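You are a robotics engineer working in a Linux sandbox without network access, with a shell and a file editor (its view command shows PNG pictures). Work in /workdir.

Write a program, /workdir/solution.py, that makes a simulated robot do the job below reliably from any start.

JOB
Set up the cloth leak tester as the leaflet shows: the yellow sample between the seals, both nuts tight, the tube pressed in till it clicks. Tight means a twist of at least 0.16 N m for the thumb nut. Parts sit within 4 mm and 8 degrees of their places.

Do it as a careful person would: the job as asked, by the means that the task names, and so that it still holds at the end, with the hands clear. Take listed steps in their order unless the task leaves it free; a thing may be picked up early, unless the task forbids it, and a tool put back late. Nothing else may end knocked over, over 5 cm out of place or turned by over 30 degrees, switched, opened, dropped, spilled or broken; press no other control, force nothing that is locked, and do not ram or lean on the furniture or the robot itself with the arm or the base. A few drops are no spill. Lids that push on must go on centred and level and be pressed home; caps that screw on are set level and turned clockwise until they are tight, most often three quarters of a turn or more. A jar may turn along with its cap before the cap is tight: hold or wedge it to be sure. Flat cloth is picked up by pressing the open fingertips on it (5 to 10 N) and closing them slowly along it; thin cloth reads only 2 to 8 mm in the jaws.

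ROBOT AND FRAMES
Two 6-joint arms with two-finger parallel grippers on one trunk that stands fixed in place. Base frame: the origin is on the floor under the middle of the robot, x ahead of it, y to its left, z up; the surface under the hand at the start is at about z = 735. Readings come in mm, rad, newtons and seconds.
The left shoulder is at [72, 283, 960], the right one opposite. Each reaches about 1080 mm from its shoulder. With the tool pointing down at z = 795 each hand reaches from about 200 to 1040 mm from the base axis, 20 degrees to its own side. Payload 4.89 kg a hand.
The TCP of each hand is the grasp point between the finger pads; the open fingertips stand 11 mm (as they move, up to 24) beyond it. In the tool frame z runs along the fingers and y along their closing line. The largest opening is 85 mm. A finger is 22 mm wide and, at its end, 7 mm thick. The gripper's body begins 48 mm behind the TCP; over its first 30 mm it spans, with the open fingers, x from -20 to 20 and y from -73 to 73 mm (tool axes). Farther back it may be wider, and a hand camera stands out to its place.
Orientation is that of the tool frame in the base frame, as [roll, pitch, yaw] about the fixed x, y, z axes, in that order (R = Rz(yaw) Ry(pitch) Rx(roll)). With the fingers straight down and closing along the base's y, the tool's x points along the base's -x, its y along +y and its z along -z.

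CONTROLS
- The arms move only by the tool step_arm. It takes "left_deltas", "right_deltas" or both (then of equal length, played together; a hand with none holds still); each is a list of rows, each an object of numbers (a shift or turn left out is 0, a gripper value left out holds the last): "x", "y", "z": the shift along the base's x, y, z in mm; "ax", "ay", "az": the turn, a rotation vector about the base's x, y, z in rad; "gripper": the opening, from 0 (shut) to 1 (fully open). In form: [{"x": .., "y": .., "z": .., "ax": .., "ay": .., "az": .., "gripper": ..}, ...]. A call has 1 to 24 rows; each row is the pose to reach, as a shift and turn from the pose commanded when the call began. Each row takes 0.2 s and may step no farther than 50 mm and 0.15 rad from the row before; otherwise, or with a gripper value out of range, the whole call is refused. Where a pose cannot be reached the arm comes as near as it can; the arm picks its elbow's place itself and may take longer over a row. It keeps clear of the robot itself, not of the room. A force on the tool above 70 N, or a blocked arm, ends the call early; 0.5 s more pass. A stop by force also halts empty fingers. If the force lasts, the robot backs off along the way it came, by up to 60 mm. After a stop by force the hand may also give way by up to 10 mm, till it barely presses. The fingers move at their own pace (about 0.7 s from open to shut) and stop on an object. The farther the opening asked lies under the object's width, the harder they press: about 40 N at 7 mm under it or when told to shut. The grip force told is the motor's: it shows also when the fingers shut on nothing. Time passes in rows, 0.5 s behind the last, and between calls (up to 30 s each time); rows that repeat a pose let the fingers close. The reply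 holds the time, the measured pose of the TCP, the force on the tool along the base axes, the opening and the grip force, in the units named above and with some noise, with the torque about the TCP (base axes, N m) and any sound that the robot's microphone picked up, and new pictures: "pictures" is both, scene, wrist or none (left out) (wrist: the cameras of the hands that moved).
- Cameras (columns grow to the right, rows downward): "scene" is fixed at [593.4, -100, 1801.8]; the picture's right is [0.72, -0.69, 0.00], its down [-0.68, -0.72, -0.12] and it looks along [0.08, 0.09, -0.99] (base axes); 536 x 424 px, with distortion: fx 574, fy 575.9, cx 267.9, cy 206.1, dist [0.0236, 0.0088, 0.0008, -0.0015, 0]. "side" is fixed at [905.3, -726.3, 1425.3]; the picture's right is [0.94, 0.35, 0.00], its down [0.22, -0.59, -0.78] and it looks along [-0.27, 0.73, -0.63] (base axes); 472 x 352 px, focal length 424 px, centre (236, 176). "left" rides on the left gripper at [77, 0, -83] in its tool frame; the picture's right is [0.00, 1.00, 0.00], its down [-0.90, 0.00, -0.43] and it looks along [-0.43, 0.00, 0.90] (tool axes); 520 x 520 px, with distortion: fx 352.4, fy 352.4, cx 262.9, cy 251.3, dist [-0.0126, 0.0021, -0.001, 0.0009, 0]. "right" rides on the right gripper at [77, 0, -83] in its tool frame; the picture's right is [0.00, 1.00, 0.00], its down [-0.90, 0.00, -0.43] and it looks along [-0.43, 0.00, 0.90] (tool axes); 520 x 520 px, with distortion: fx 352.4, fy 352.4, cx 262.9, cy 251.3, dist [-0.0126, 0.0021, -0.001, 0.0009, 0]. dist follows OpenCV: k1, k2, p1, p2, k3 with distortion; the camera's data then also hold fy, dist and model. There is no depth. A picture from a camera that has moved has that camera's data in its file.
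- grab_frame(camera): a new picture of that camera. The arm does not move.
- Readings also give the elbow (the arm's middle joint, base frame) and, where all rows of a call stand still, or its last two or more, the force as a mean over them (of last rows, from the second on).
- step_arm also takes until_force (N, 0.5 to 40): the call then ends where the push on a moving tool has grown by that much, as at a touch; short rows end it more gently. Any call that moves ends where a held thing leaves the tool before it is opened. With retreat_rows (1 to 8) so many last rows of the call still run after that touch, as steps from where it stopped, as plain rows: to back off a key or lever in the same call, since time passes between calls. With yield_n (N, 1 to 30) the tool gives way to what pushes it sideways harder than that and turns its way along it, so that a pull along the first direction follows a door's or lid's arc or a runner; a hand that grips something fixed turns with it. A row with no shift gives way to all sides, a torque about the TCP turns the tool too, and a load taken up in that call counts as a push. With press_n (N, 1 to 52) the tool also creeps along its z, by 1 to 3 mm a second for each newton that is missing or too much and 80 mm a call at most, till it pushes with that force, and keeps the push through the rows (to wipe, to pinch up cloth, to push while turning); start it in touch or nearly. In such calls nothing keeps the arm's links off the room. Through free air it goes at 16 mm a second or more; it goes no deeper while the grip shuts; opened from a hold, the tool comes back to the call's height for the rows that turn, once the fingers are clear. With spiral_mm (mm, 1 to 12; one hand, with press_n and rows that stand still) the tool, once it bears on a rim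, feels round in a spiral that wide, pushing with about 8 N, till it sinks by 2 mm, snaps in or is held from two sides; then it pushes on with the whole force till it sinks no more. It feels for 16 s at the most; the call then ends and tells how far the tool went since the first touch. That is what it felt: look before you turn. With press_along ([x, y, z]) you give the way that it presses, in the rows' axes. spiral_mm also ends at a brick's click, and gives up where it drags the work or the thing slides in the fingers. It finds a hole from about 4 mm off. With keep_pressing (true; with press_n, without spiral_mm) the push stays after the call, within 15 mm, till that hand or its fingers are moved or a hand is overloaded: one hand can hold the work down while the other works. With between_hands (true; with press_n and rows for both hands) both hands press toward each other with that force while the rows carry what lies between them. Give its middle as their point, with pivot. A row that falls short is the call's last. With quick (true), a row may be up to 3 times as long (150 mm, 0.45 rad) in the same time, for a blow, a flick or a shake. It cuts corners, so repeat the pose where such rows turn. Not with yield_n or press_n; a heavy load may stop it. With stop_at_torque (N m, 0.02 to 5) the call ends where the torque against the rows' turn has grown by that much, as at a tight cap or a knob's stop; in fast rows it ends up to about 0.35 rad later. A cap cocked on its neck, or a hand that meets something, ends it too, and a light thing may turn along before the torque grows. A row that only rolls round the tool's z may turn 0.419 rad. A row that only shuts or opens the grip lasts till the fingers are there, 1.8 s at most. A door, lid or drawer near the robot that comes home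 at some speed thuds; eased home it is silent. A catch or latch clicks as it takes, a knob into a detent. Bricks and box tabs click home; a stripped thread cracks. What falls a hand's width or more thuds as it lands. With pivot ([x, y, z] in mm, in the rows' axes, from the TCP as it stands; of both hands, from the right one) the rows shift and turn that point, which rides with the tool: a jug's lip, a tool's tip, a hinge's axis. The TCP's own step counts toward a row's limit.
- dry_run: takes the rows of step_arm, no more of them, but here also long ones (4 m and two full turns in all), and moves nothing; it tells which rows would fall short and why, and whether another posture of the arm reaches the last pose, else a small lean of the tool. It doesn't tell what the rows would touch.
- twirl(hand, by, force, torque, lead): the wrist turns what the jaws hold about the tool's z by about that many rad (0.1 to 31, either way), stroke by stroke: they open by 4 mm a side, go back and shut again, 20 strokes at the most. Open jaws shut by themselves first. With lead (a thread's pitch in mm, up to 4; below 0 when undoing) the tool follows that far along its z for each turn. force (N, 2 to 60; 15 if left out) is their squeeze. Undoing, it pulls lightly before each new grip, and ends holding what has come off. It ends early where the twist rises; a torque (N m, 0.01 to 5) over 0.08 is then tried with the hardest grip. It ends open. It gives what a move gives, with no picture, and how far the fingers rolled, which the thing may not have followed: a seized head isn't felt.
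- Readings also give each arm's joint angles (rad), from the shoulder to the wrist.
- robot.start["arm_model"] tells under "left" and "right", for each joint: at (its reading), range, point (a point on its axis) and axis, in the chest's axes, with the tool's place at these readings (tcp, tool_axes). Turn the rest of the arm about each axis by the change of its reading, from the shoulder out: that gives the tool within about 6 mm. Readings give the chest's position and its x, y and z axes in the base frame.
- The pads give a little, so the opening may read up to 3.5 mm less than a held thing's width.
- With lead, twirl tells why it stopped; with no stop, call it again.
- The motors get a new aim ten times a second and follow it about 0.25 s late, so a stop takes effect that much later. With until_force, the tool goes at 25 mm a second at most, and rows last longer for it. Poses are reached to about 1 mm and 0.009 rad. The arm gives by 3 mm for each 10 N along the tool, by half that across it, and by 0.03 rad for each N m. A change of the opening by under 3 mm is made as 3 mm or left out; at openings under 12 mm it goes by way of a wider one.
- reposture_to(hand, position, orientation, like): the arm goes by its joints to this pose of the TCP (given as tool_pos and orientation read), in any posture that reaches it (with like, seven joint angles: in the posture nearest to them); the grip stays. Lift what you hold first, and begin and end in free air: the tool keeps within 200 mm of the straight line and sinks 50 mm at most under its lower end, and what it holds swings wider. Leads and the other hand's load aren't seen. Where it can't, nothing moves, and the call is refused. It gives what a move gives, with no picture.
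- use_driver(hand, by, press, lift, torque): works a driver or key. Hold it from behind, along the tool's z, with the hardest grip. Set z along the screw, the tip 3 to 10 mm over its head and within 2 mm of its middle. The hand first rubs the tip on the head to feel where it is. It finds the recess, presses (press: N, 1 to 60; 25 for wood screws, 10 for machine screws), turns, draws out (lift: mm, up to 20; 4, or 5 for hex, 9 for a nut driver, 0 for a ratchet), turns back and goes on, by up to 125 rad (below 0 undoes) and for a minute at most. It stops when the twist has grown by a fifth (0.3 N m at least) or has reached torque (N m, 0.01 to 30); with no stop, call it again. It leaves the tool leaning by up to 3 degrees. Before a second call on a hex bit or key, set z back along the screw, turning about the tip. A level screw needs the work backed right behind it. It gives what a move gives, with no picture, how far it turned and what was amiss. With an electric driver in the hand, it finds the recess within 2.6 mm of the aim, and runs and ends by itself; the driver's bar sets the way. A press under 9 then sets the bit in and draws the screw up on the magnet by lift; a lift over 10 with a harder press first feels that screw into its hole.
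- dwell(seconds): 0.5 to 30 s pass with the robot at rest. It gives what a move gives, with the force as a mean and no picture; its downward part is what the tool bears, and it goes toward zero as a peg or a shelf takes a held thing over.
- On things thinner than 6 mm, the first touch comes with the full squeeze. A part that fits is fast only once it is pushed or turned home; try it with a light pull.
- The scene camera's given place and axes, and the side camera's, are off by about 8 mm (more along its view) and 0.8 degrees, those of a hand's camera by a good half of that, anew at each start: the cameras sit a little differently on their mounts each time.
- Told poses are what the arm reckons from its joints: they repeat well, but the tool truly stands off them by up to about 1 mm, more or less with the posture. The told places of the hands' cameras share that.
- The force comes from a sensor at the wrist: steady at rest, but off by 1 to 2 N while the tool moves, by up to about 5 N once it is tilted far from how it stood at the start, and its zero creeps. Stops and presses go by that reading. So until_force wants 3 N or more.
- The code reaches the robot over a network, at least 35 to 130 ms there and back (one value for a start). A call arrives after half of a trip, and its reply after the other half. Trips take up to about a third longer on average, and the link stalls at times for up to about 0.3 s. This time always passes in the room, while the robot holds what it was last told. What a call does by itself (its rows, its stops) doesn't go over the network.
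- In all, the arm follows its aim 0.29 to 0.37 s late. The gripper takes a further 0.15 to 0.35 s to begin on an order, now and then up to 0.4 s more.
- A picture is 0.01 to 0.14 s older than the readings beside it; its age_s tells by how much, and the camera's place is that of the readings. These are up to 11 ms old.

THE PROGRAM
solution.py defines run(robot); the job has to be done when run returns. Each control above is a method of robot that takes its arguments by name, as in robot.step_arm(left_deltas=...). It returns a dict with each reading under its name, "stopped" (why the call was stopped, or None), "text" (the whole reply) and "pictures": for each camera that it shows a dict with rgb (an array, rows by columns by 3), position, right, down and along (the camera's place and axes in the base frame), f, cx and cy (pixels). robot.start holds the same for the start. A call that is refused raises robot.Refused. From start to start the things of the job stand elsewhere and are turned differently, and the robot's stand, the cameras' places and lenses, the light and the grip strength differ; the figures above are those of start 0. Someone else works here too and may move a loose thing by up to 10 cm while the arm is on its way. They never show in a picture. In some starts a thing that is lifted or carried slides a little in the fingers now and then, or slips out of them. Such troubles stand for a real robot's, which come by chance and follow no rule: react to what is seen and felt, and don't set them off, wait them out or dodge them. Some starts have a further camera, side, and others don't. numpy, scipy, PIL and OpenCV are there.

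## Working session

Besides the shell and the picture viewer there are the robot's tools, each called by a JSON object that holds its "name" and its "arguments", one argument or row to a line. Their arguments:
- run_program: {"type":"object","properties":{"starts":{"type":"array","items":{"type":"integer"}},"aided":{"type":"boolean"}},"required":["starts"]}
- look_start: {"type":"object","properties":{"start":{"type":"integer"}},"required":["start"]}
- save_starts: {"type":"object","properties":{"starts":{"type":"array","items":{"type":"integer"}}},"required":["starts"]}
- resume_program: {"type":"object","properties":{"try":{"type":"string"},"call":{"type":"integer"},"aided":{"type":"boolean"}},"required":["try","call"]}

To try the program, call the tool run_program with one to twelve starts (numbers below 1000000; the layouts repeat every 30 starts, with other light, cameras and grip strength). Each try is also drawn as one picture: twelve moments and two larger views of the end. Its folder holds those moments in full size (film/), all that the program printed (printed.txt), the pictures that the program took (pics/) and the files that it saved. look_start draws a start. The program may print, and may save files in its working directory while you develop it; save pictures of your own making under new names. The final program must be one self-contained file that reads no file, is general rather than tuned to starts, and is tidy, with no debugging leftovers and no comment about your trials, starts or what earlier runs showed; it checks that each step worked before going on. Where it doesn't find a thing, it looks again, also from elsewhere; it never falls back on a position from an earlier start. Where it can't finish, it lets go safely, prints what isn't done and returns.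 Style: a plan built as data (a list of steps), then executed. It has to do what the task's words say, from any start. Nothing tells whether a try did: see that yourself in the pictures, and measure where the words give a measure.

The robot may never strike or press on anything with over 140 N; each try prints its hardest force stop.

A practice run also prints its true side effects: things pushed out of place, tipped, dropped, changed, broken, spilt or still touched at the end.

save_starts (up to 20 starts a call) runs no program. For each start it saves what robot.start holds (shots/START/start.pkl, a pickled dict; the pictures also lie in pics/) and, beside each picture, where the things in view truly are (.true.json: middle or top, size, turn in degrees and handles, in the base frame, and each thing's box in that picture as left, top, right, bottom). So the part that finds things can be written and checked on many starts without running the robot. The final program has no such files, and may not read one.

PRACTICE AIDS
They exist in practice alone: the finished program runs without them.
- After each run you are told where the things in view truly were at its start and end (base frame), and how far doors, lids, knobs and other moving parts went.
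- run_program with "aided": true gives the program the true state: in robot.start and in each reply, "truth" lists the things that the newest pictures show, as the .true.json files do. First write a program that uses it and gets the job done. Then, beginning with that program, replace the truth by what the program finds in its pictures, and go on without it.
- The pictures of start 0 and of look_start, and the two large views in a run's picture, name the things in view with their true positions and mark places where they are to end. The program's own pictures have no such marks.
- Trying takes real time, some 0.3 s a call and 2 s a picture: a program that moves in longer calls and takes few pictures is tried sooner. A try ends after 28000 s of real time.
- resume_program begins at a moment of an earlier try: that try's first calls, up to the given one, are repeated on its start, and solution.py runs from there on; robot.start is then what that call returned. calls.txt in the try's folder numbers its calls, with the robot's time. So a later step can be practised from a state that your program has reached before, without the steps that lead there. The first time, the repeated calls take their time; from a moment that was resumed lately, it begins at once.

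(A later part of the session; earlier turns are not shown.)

View /workdir/v/scenes0.png

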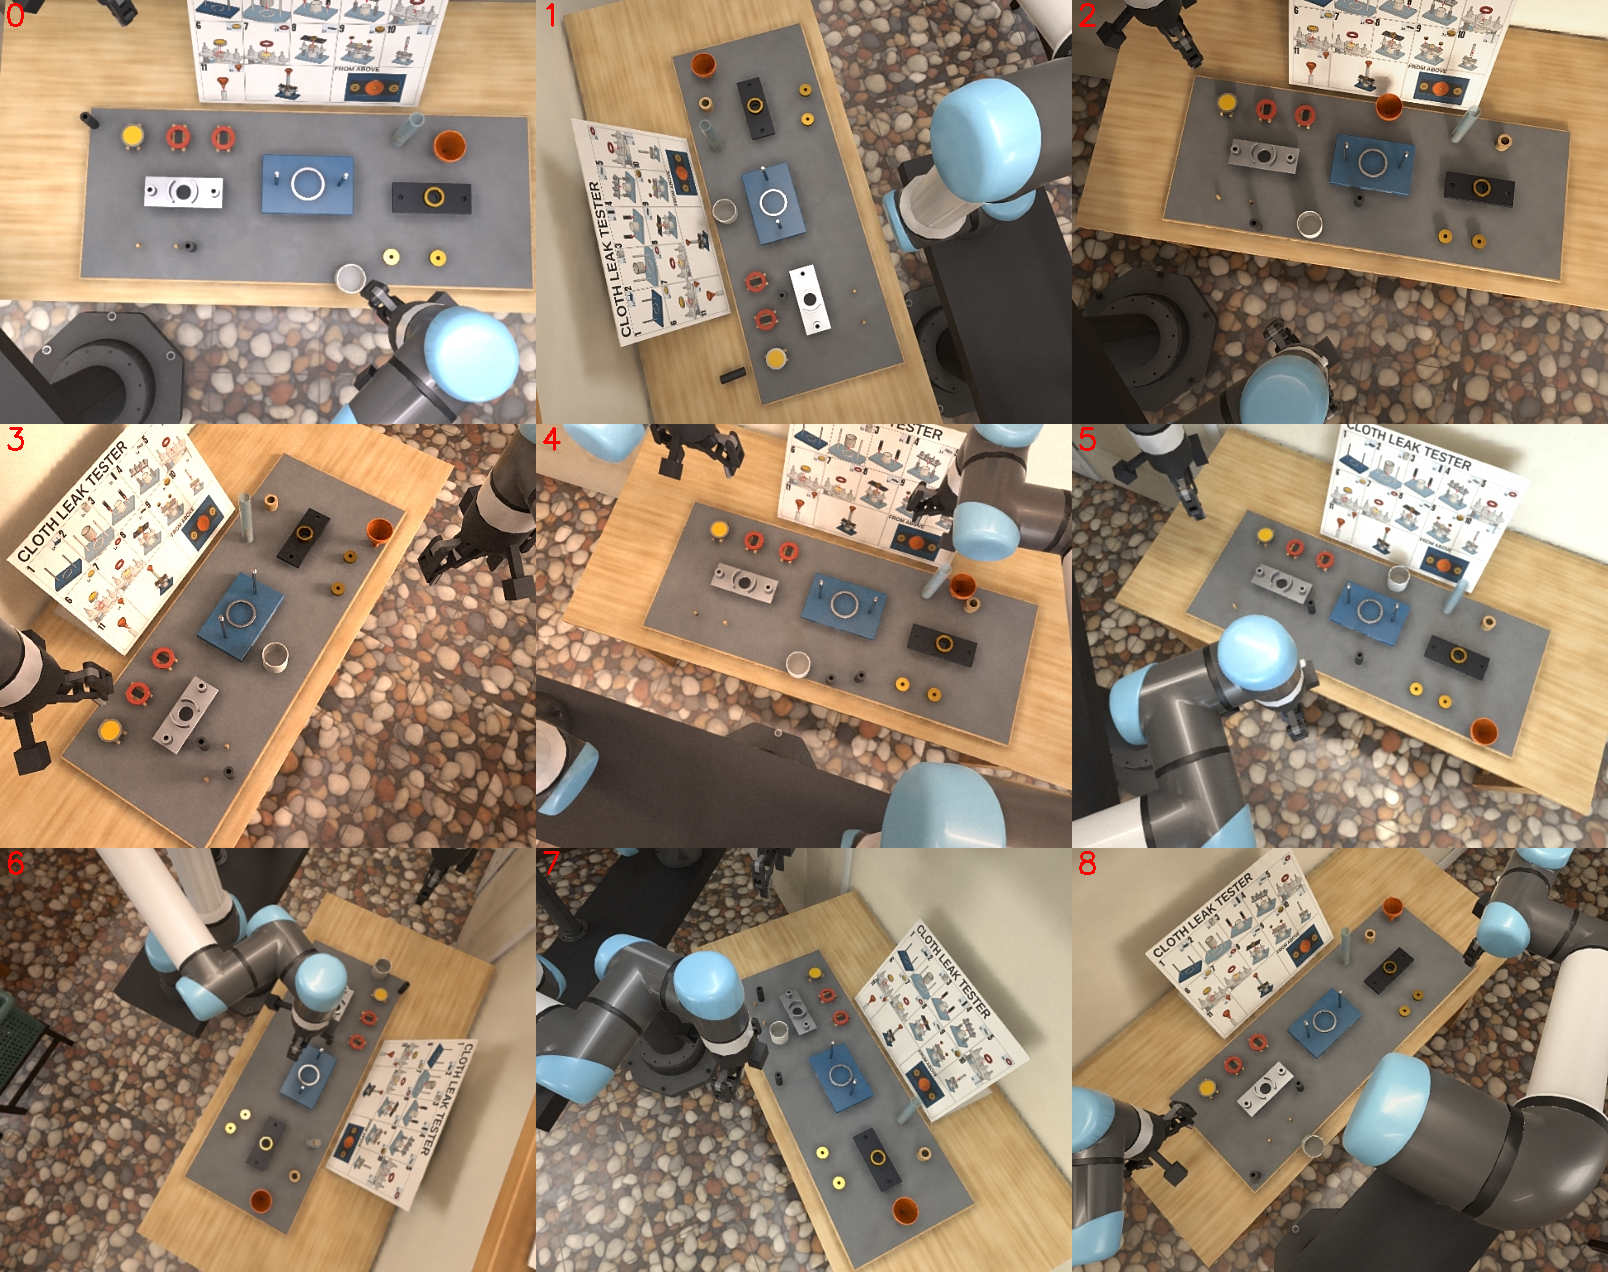

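View /workdir/v/scenes1.png

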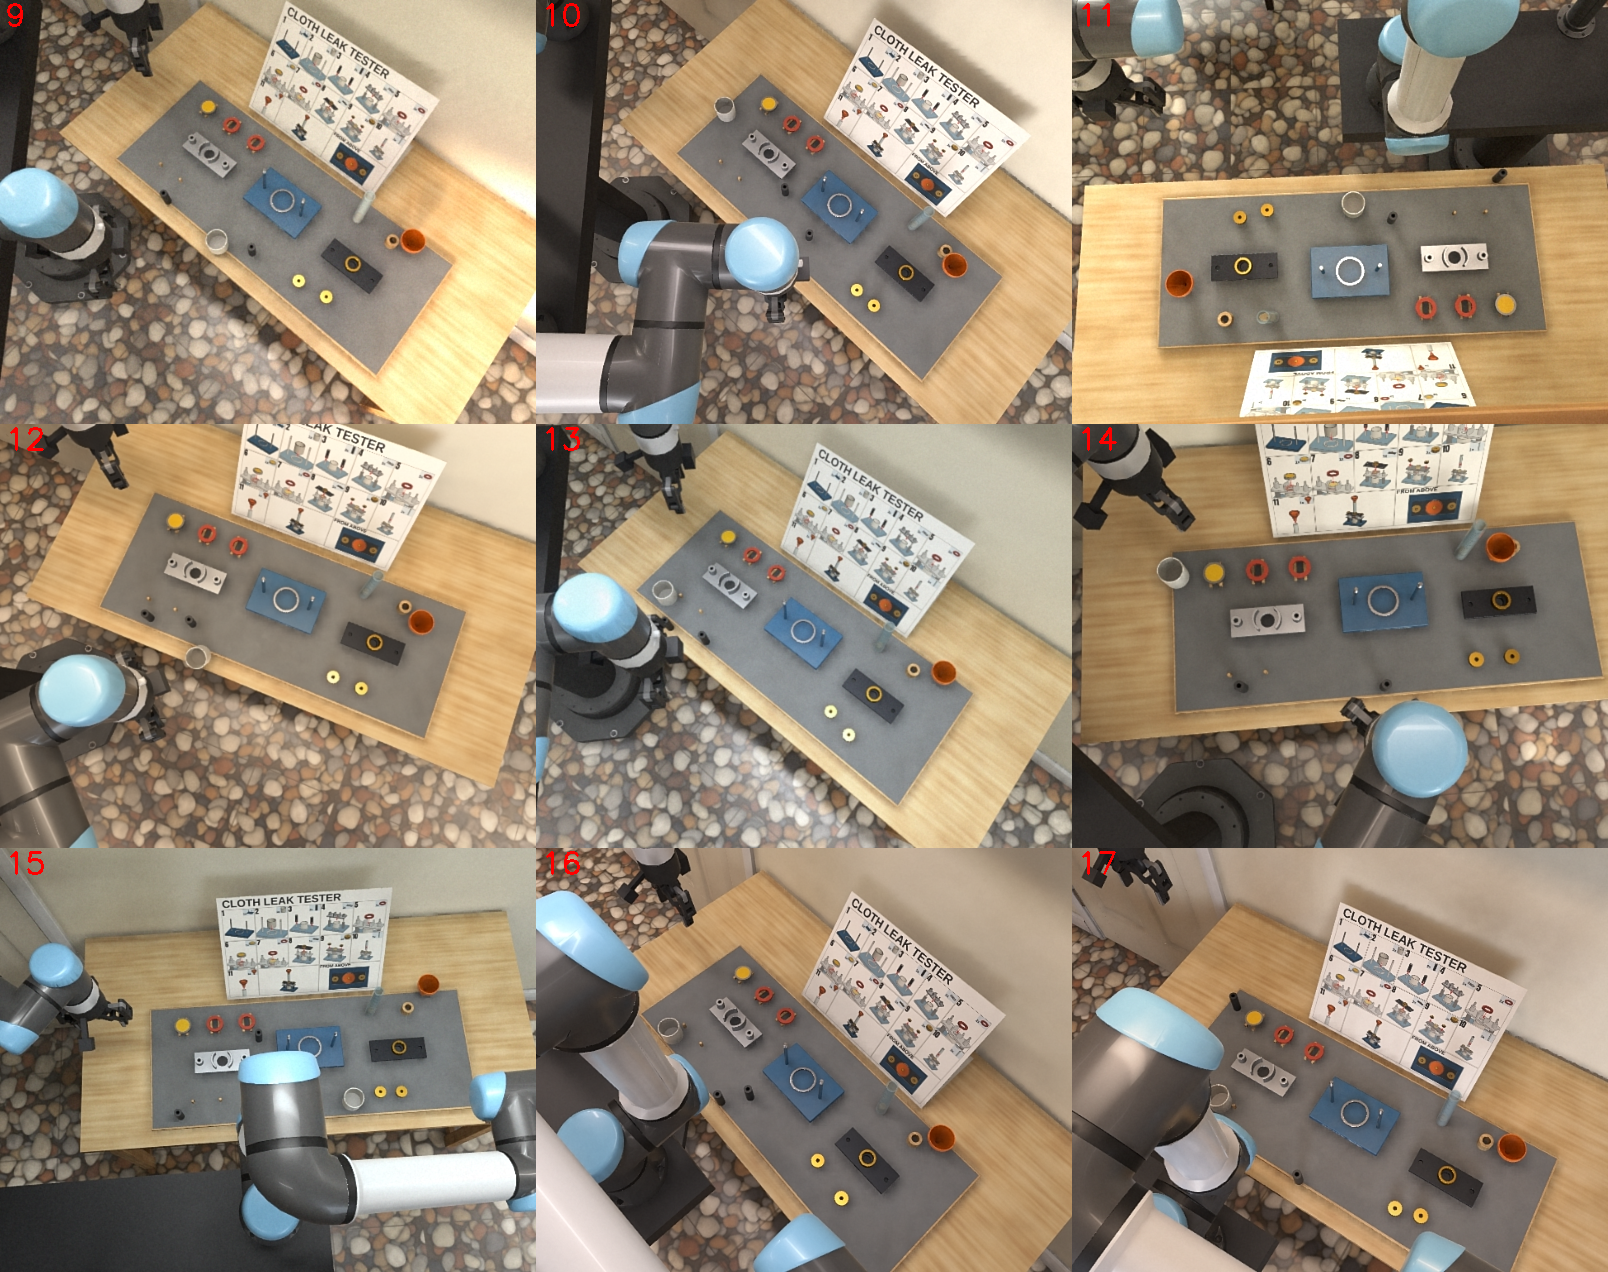

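View /workdir/v/scenes2.png

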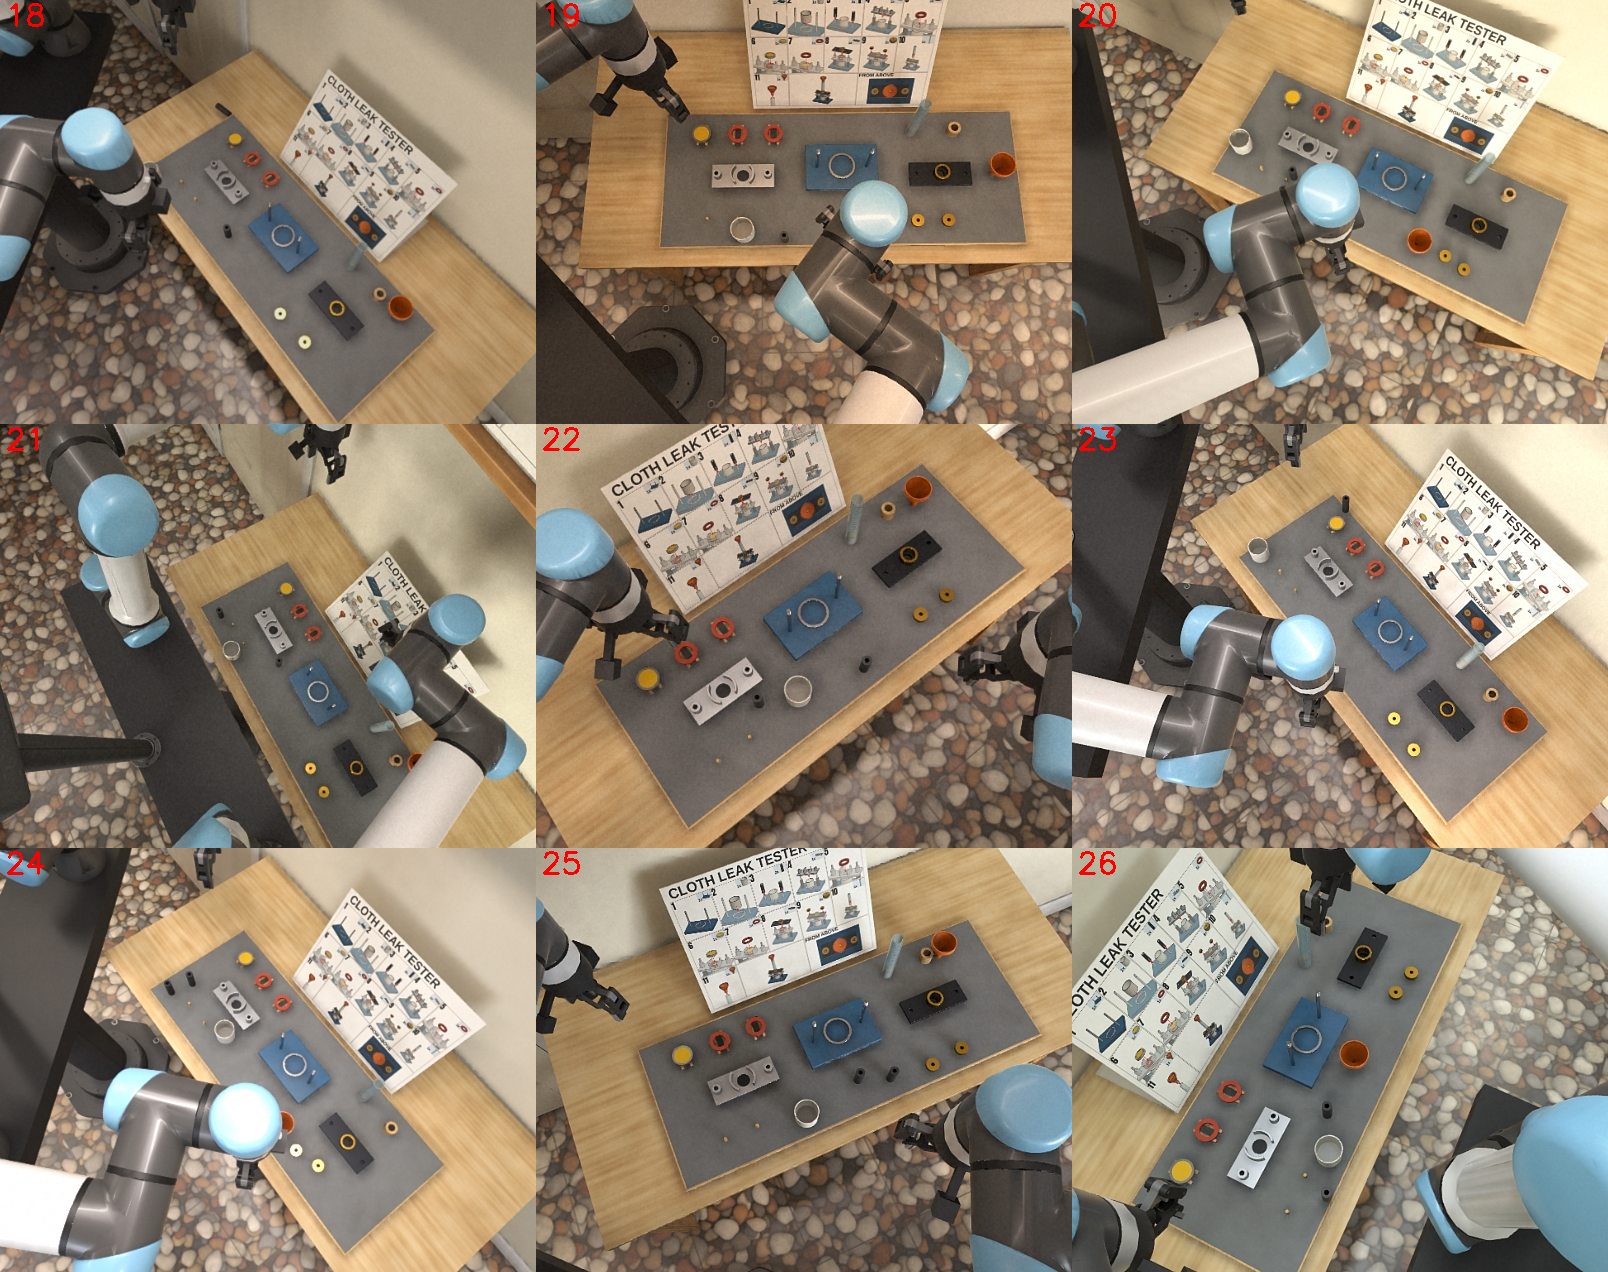

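```bash
cd /workdir; cat > table.py <<'E'
import pickle, json, numpy as np, glob
for i in range(30):
    th={}
    for f in glob.glob(f'shots/{i}/pics/*.true.json'):
        for t in json.load(open(f))['things']:
            th[(t['name'],tuple(t.get('centre',[])))]=t
    w=[t for t in th.values() if t['name']=='well plate'][0]
    c=[t for t in th.values() if t['name']=='clamp plate'][0]
    a=np.radians(w['yaw']); u=np.array([np.cos(a),np.sin(a)]); v=np.array([-u[1],u[0]])
    o=(np.array(w['centre'][:2])+np.array(c['centre'][:2]))/2
    s=f"{i:2d} o={o.round()} {w['yaw']:.0f} "
    for t in sorted(th.values(),key=lambda t:t['name']):
        if i>0 and t['name'] not in('drip cup','leg sleeve','funnel','thumb nut'): continue
        p=np.array(t['centre'][:2])-o
        s+=f"{t['name'].split()[-1]}({p@u:.0f},{p@v:.0f}"+(f",z{t['centre'][2]:.0f},T{t.get('tilt')}" if t.get('tilt') or t['foot_top_z'][0]!=746 else '')+") "
    print(s)
E
python3 table.py
```

```text
 0 o=[739. -39.] -45 plate(231,-0,z766,T0) hoop(-330,105,z758,T0) cup(78,-151) funnel(251,88) board(0,0,z753,T0) sleeve(-408,128) sleeve(-212,-100) ring(-160,105,z757,T0) ring(-245,105,z757,T0) tube(170,110) base(0,20) leaflet(0,274,z868,T0) nut(155,-110) nut(240,-110) plate(-231,0,z769,T0) 
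 1 o=[ 445. -550.] -90 cup(9,129) funnel(346,88) sleeve(-340,206,z744,T90) sleeve(-204,55) nut(170,-110) nut(241,-125) 
 2 o=[ 810. -110.] -45 cup(-109,-131) funnel(15,134) sleeve(-17,-66) sleeve(-216,-149) nut(170,-110) nut(240,-110) 
 3 o=[810. -39.] -45 cup(-47,-91) funnel(302,-141) sleeve(-261,-63) sleeve(-279,-133) nut(158,-123) nut(240,-109) 
 4 o=[ 495. -100.] -90 cup(-55,-142) funnel(231,128) sleeve(78,-126) sleeve(20,-151) nut(170,-110) nut(240,-110) 
 5 o=[ 810. -110.] -45 cup(30,126) funnel(330,-146) sleeve(23,-100) sleeve(-133,-30) nut(170,-110) nut(240,-110) 
 6 o=[ 495. -500.] -90 cup(-405,71) funnel(364,57) sleeve(-376,158) sleeve(-123,29) nut(187,-91) nut(240,-110) 
 7 o=[ 810. -180.] -45 cup(-185,-77) funnel(358,-9) sleeve(-59,-134) sleeve(-322,-76) nut(160,-114) nut(240,-110) 
 8 o=[ 495. -500.] -90 cup(-245,-184,z764,T17) funnel(359,111) sleeve(-167,-59) sleeve(-386,-138) nut(170,-110) nut(230,-105) 
 9 o=[ 810. -180.] -45 cup(-52,-164) funnel(305,126) sleeve(25,-126) sleeve(-227,-161) nut(156,-110) nut(228,-98) 
10 o=[ 774. -145.] -45 cup(-401,11) funnel(301,84) sleeve(-5,-91) sleeve(-128,-46) nut(170,-110) nut(224,-110) 
11 o=[ 445. -550.] -90 cup(-14,-125) funnel(357,33) sleeve(-348,-179,z762,T0) sleeve(-98,-91) nut(179,-124) nut(240,-110) 
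12 o=[ 845. -145.] -45 cup(-141,-185,z764,T17) funnel(309,78) sleeve(-289,-141) sleeve(-190,-116) nut(170,-110) nut(240,-110) 
13 o=[ 774. -145.] -45 cup(-338,-123) funnel(326,137) sleeve(-277,-178,z762,T0) sleeve(-176,-150) nut(175,-94) nut(239,-110) 
14 o=[739. -39.] -45 cup(-408,108) funnel(233,99) sleeve(-285,-127) sleeve(-13,-147) nut(170,-110) nut(240,-110) 
15 o=[ 445. -550.] -90 cup(96,-127) funnel(323,158) sleeve(-131,58) sleeve(-343,-135) nut(170,-110) nut(224,-113) 
16 o=[ 445. -500.] -90 cup(-310,-136) funnel(307,141) sleeve(-92,-154) sleeve(-56,-96) nut(160,-81) nut(251,-97) 
17 o=[ 445. -550.] -90 cup(-273,-106) funnel(317,110) sleeve(-29,-161) sleeve(-389,113) nut(170,-110) nut(221,-96) 
18 o=[ 810. -180.] -45 cup(-380,-155) funnel(325,113) sleeve(-451,148,z744,T90) sleeve(-99,-90) nut(152,-113) nut(240,-110) 
19 o=[774. -74.] -45 cup(-227,-130) funnel(358,6) sleeve(36,-178,z762,T0) sleeve(-134,-148) nut(170,-110) nut(240,-110) 
20 o=[ 774. -145.] -45 cup(-384,-66) funnel(114,-105) sleeve(-225,-135) sleeve(-229,-83) nut(188,-100) nut(239,-110) 
21 o=[ 395. -100.] -90 cup(-234,-143) funnel(300,147) sleeve(-357,-118) sleeve(-131,-38) nut(170,-110) nut(240,-110) 
22 o=[ 739. -110.] -45 cup(-120,-89) funnel(332,97) sleeve(13,-125) sleeve(-189,-58) nut(170,-111) nut(240,-110) 
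23 o=[ 774. -145.] -45 cup(-387,-111) funnel(341,98) sleeve(-7,-153) sleeve(-355,157) nut(170,-110) nut(252,-120) 
24 o=[ 739. -110.] -45 cup(-180,-72) funnel(102,-104) sleeve(-372,-119) sleeve(-360,-58) nut(170,-111) nut(230,-90) 
25 o=[774.  68.] -45 cup(-137,-122) funnel(302,103) sleeve(64,-120) sleeve(-3,-94) nut(157,-131) nut(233,-124) 
26 o=[ 495. -500.] -90 cup(-184,-121) funnel(-2,-86) sleeve(-255,-152) sleeve(-116,-84) nut(181,-99) nut(240,-110) 
27 o=[ 495. -500.] -90 cup(-360,-24) funnel(317,142) sleeve(-116,-57) sleeve(-407,-120) nut(170,-110) nut(240,-110) 
28 o=[774. -74.] -45 cup(-398,49) funnel(59,132) sleeve(-393,-77) sleeve(-346,-56) nut(156,-124) nut(240,-110) 
29 o=[ 810. -180.] -45 cup(-42,-102) funnel(249,90) sleeve(-393,-22) sleeve(-355,-21) nut(172,-124) nut(240,-110) 
```

{"name": "look_start", "arguments": {
  "start": 25
}}

```text
t: 0.0
left_tool_pos: [590.7, 470.4, 993.2]
left_orientation: [3.141, 0.0, -3.141]
left_wrist_force: [-0.1, 0.0, -0.2]
left_wrist_torque: [0.01, -0.01, 0.0]
left_width: 85.1
left_grasp_force: 0.1
left_joint angles: [-0.349, 0.124, 0.0, 1.831, 1.953, 1.571, -0.349]
left_elbow: [111.0, 431.0, 1382.0]
right_tool_pos: [542.7, -139.6, 1088.8]
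right_orientation: [-3.142, 0.0, -3.142]
right_wrist_force: [-0.2, 0.1, 0.4]
right_wrist_torque: [-0.02, -0.03, 0.01]
right_width: 85.1
right_grasp_force: 0.0
right_joint angles: [0.284, 0.126, 0.0, 1.574, 1.7, 1.571, 0.283]
right_elbow: [108.9, -398.1, 1381.9]
chest position: [0.1, -0.0, 960.0]
chest axes: [[1.0, 0.0, 0.0], [0.0, 1.0, 0.0], [0.0, 0.0, 1.0]]
pictures: runs/003_start25/pics/000_scene.png, runs/003_start25/pics/000_right.png, runs/003_start25/pics/000_left.png, runs/003_start25/pics/000_side.png
```

```bash
cd /workdir; cat > lib0.py <<'E'
import numpy as np, pickle
from scipy.spatial.transform import Rotation as Rot
def Rz(a): return Rot.from_rotvec([0,0,a]).as_matrix()
def Rv(v): return Rot.from_rotvec(v).as_matrix()
DOWN=np.diag([-1.,1,-1])
def tool(yaw,tilt=0.):
    """yaw: heading the camera looks along; tilt: lean of the fingers toward that heading"""
    return Rz(yaw)@Rv([0,-tilt,0])@DOWN
class Arm:
    def __init__(s,robot,hand):
        s.r=robot; s.h=hand; s.last=robot.start
        s.p,s.R=s.meas()
    def meas(s):
        return np.array(s.last[s.h+'_tool_pos'],float), Rot.from_euler('xyz',s.last[s.h+'_orientation']).as_matrix()
    def go(s,p,R=None,grip=None,step=45,astep=0.14,hold=0,**kw):
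        p=np.array(p,float); R=s.R if R is None else R
        while True:
            d=p-s.p; rv=Rot.from_matrix(R@s.R.T).as_rotvec()
            n=max(1,int(np.ceil(max(np.linalg.norm(d)/step,np.linalg.norm(rv)/astep))))
            m=min(n,24-hold); rows=[]
            for i in list(range(1,m+1))+[m]*hold:
                a=d*i/n; b=rv*i/n
                row=dict(x=a[0],y=a[1],z=a[2],ax=b[0],ay=b[1],az=b[2])
                row={k:float(v) for k,v in row.items()}
                if grip is not None: row['gripper']=grip/85
                rows.append(row)
            s.last=s.r.step_arm(**{s.h+'_deltas':rows},**kw)
            if s.last['stopped']:
                print('STOP',s.last['stopped']); s.p,s.R=s.meas(); return s.last
            s.p=s.p+d*m/n; s.R=Rv(rv*m/n)@s.R
            if m==n: break
        mp,mR=s.meas()
        if np.linalg.norm(mp-p)>2: print('short',p.round(1),mp, s.last['text'][:300])
        return s.last
    def snap(s,name):
        r=s.r.grab_frame(camera=s.h)
        pic=r['pictures'][s.h]
        pickle.dump(dict(pic=pic,pose=s.meas(),w=s.last[s.h+'_width']),open(name+'.pkl','wb'))
        return r
E
cat > solution.py <<'E'
import sys; sys.path.insert(0,'/workdir')
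from lib0 import *
def run(robot):
    o=np.array([495.,-100,0]); a=np.radians(-90)
    U=np.array([np.cos(a),np.sin(a),0]); V=np.array([-U[1],U[0],0]); Z=np.array([0,0,1.])
    P=lambda u,v,z:o+u*U+v*V+z*Z
    L=Arm(robot,'left'); A=Arm(robot,'right')
    r=L.go([450,600,1100]); print(r['text']); print(r.keys())
    yaw=a+np.pi/2
    def look(name,target,dist,yaw,tilt):
        R=tool(yaw,tilt); cam=target-dist*(R@np.array([-.431,0,.9024]))
        p=cam-R@np.array([77,0,-83.])
        A.go(p,R); r=A.snap(name); print(name,p.round(),A.last['right_joint angles'])
        return r
    r=look('leaf0',P(0,274,868),330,yaw,0.25); print(r['text'],r.keys())
    look('leaf1',P(110,300,900),210,yaw,0.25)
    look('leaf2',P(-110,300,900),210,yaw,0.25)
    look('leaf3',P(-110,240,830),210,yaw,0.25)
    look('leaf4',P(110,240,830),210,yaw,0.1)
    A.go(P(0,20,1000),tool(yaw))
    look('base',P(0,20,800),230,yaw,0.0)
    A.go(P(-230,0,950),tool(yaw))
    look('well',P(-230,0,770),170,yaw,0.0)
    look('seal',P(-200,105,757),170,yaw,0.0)
    look('hoop',P(-290,105,757),170,yaw,0.0)
    A.go(P(-230,0,1000),tool(yaw))
    A.go(P(230,0,1000),tool(yaw))
    look('clamp',P(230,0,770),170,yaw,0.0)
    look('nuts',P(205,-110,755),170,yaw,0.0)
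    look('sleeves',P(50,-135,770),190,yaw,0.0)
    look('cup',P(-55,-142,770),190,yaw,0.0)
    A.go(P(200,0,1000),tool(yaw))
    look('tube',P(200,110,820),260,yaw,0.5)
    print(robot.dry_run(right_deltas=[dict(x=600)])['text'])
E
```

```text
(no output)
```

{"name": "run_program", "arguments": {
  "starts": [4]
}}

```text
start 4: the program ran to its end; ended at 34 s after 35 calls; force stops 0; side effects: none; picture: runs/004_start4/film.png
truly, at the start (base frame, mm): drip cup middle [353.0, -45.0, 769.0], turned -151.0 degrees; leg sleeve middle [369.0, -178.0, 773.0], turned 62.0 degrees; leg sleeve middle [344.0, -120.0, 773.0], turned -169.0 degrees; well plate middle [495.0, 130.0, 769.0], turned -90.0 degrees; seal ring middle [600.0, 60.0, 757.0], turned -90.0 degrees; seal ring middle [600.0, 145.0, 757.0], turned -90.0 degrees; cloth sample hoop middle [600.0, 230.0, 758.0], turned -90.0 degrees; clamp plate middle [495.0, -330.0, 766.0], turned -90.0 degrees; funnel middle [623.0, -331.0, 776.0], turned -73.0 degrees; thumb nut middle [385.0, -270.0, 753.0], turned -90.0 degrees; thumb nut middle [385.0, -340.0, 753.0], turned -90.0 degrees; sight tube middle [605.0, -270.0, 821.0], turned -90.0 degrees; tester leaflet middle [776.0, -93.0, 868.0], turned -91.0 degrees; tester base middle [515.0, -100.0, 807.0], turned -90.0 degrees; grey work board middle [495.0, -100.0, 753.0], turned -90.0 degrees
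truly, at the end (base frame, mm): drip cup middle [353.0, -45.0, 769.0], turned -151.0 degrees; leg sleeve middle [369.0, -178.0, 773.0], turned 62.0 degrees; leg sleeve middle [344.0, -120.0, 773.0], turned -169.0 degrees; well plate middle [495.0, 130.0, 769.0], turned -90.0 degrees; seal ring middle [600.0, 60.0, 757.0], turned -90.0 degrees; seal ring middle [600.0, 145.0, 757.0], turned -90.0 degrees; cloth sample hoop middle [600.0, 230.0, 758.0], turned -90.0 degrees; clamp plate middle [495.0, -330.0, 766.0], turned -90.0 degrees; funnel middle [623.0, -331.0, 776.0], turned -73.0 degrees; thumb nut middle [385.0, -270.0, 753.0], turned -90.0 degrees; thumb nut middle [385.0, -340.0, 753.0], turned -90.0 degrees; sight tube middle [605.0, -270.0, 821.0], turned -90.0 degrees; tester base middle [515.0, -100.0, 807.0], turned -90.0 degrees; grey work board middle [495.0, -100.0, 753.0], turned -90.0 degrees; tester leaflet middle [776.0, -93.0, 868.0], turned -91.0 degrees
t: 2.7
left_tool_pos: [449.3, 599.8, 1100.0]
left_orientation: [-3.138, 0.002, -3.141]
left_wrist_force: [-0.1, 0.0, 0.2]
left_wrist_torque: [0.02, -0.01, -0.01]
left_width: 85.2
left_grasp_force: 0.1
left_joint angles: [-0.752, -0.197, 0.0, 1.855, 1.658, 1.567, -0.752]
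left_elbow: [3.8, 358.1, 1377.0]
right_tool_pos: [633.8, -227.2, 1001.4]
right_orientation: [3.142, 0.0, -3.142]
right_wrist_force: [-0.2, 0.4, 0.8]
right_wrist_torque: [-0.06, -0.02, 0.0]
right_width: 85.2
right_grasp_force: 0.0
right_joint angles: [0.101, 0.283, 0.0, 1.613, 1.895, 1.571, 0.101]
right_elbow: [177.0, -401.1, 1368.0]
left joints allow a turn about the tool's z of: [2.269, -3.665]
chest position: [0.0, 0.2, 959.9]
chest axes: [[1.0, 0.0001, 0.0], [-0.0001, 1.0, -0.0001], [0.0, 0.0001, 1.0]]
dict_keys(['stopped', 'text', 't', 'left_tool_pos', 'left_orientation', 'left_wrist_force', 'left_wrist_torque', 'left_width', 'left_grasp_force', 'left_joint angles', 'left_elbow', 'right_tool_pos', 'right_orientation', 'right_wrist_force', 'right_wrist_torque', 'right_width', 'right_grasp_force', 'right_joint angles', 'right_elbow', "left joints allow a turn about the tool's z of", 'chest position', 'chest axes', 'pictures'])
leaf0 [ 653. -100. 1060.] [0.323, 0.311, 0.0, 1.501, 2.046, 1.648, 0.316]
taken dict_keys(['stopped', 'text', 'taken', 'pictures'])
leaf1 [ 756. -210. 1000.] [0.117, 0.463, 0.0, 1.449, 2.159, 1.599, 0.113]
leaf2 [ 756.   10. 1000.] [0.421, 0.698, 0.0, 1.061, 1.99, 1.676, 0.41]
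leaf3 [696.  10. 930.] [0.454, 0.63, 0.0, 1.365, 2.224, 1.681, 0.443]
leaf4 [ 711. -210.  935.] [0.119, 0.476, 0.0, 1.548, 2.128, 1.58, 0.115]
base [ 493. -100.  925.] [0.386, 0.213, 0.0, 1.918, 2.131, 1.571, 0.384]
well [499. 130. 840.] [0.705, 0.661, 0.0, 1.482, 2.143, 1.571, 0.705]
seal [604. 100. 827.] [0.583, 0.78, 0.0, 1.304, 2.082, 1.569, 0.583]
hoop [604. 190. 827.] [0.679, 0.935, 0.0, 1.009, 1.943, 1.573, 0.677]
clamp [ 499. -330.  840.] [-0.101, 0.166, 0.0, 2.26, 2.424, 1.571, -0.103]
nuts [ 389. -305.  825.] [-0.059, -0.019, 0.0, 2.538, 2.52, 1.571, -0.059]
sleeves [ 355. -150.  858.] [0.401, 0.017, 0.0, 2.365, 2.382, 1.574, 0.4]
cup [348. -45. 858.] [0.63, 0.182, 0.0, 2.175, 2.354, 1.573, 0.628]
tube [ 502. -300.  936.] [-0.044, -0.093, 0.0, 2.471, 2.88, 1.552, -0.038]
right hand would fall short: row 1 (row 1: joint 3 at its end (1 is at the shoulder); short by 31.0 mm and 0.0 rad; no clear posture reaches the last pose from here)
```

```bash
cd /workdir; ls runs/004_start4 runs/004_start4/pics; cat > mont.py <<'E'
import sys, numpy as np, cv2
# usage: mont.py out cols scale files...
out,cols,scale=sys.argv[1],int(sys.argv[2]),float(sys.argv[3]); fs=sys.argv[4:]
ims=[]
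for f in fs:
    if f.endswith('.pkl'):
        import pickle; d=pickle.load(open(f,'rb')); im=(d['pic'] if 'pic' in d else d)['rgb'][:,:,::-1].copy()
    else: im=cv2.imread(f)
    im=cv2.resize(im,None,fx=scale,fy=scale,interpolation=cv2.INTER_CUBIC if scale>1 else cv2.INTER_AREA)
    cv2.putText(im,f.split('/')[-1][:-4],(3,14),0,.5,(0,255,0),1); ims.append(im)
h=max(i.shape[0] for i in ims); w=max(i.shape[1] for i in ims)
ims=[np.pad(i,((0,h-i.shape[0]),(0,w-i.shape[1]),(0,0))) for i in ims]
while len(ims)%cols: ims.append(np.zeros_like(ims[0]))
cv2.imwrite(out,np.vstack([np.hstack(ims[r:r+cols]) for r in range(0,len(ims),cols)]))
E
cd runs/004_start4; python3 - <<'E'
import pickle,cv2,numpy as np
ims=[pickle.load(open(f'leaf{i}.pkl','rb'))['pic']['rgb'][::-1,::-1,::-1] for i in range(5)]
cv2.imwrite('/workdir/v/a.png',cv2.resize(ims[0],None,fx=2,fy=2,interpolation=cv2.INTER_CUBIC))
cv2.imwrite('/workdir/v/b.png',cv2.resize(np.vstack([np.hstack([ims[2],ims[1]]),np.hstack([ims[3],ims[4]])]),None,fx=1.5,fy=1.5,interpolation=cv2.INTER_CUBIC))
E
```

```text
runs/004_start4:
base.pkl
calls.txt
clamp.pkl
cup.pkl
film
film.png
hoop.pkl
leaf0.pkl
leaf1.pkl
leaf2.pkl
leaf3.pkl
leaf4.pkl
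nuts.pkl
pics
printed.txt
seal.pkl
sleeves.pkl
solution.py
tube.pkl
well.pkl

runs/004_start4/pics:
000_left.json
000_left.png
000_right.json
000_right.png
000_scene.json
000_scene.png
000_side.json
000_side.png
003_right.json
003_right.png
006_right.json
006_right.png
008_right.json
008_right.png
010_right.json
010_right.png
012_right.json
012_right.png
016_right.json
016_right.png
019_right.json
019_right.png
022_right.json
022_right.png
024_right.json
024_right.png
029_right.json
029_right.png
031_right.json
031_right.png
033_right.json
033_right.png
036_right.json
036_right.png
039_right.json
039_right.png
```

View /workdir/v/b.png

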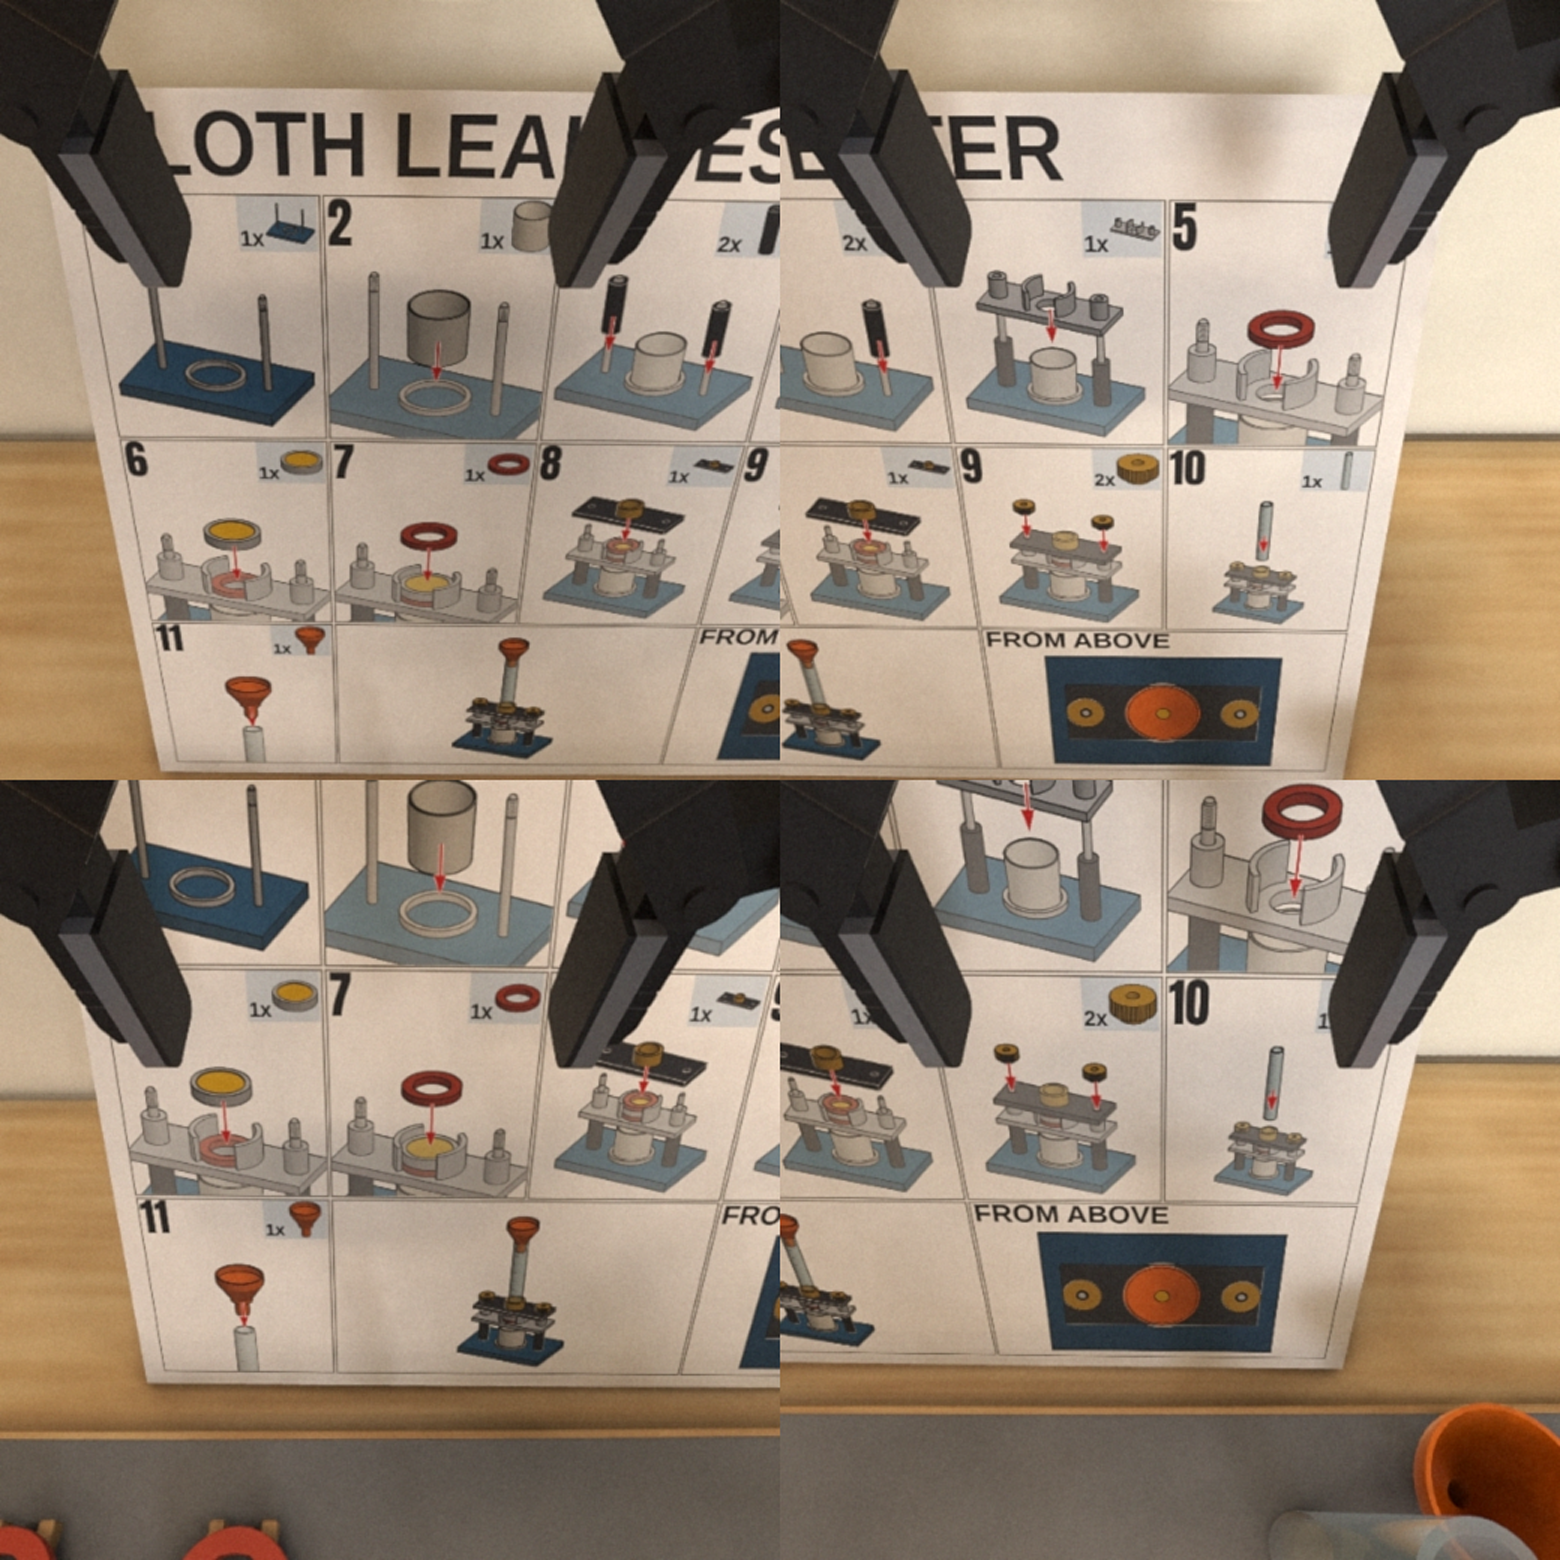

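```bash
cd /workdir/runs/004_start4; python3 ../../mont.py ../../v/a.png 3 1 base.pkl well.pkl seal.pkl hoop.pkl clamp.pkl nuts.pkl sleeves.pkl cup.pkl tube.pkl; cat calls.txt | head -8; ls film
```

```text
1 2.7 s step_arm
2 4.2 s step_arm
3 4.3 s grab_frame
4 5.8 s step_arm
5 5.9 s grab_frame
6 7.6 s step_arm
7 7.6 s grab_frame
8 8.9 s step_arm
00_0s.png
01_6s.png
02_6s.png
03_13s.png
04_13s.png
05_18s.png
06_18s.png
07_24s.png
08_24s.png
09_30s.png
10_30s.png
11_34s.png
```

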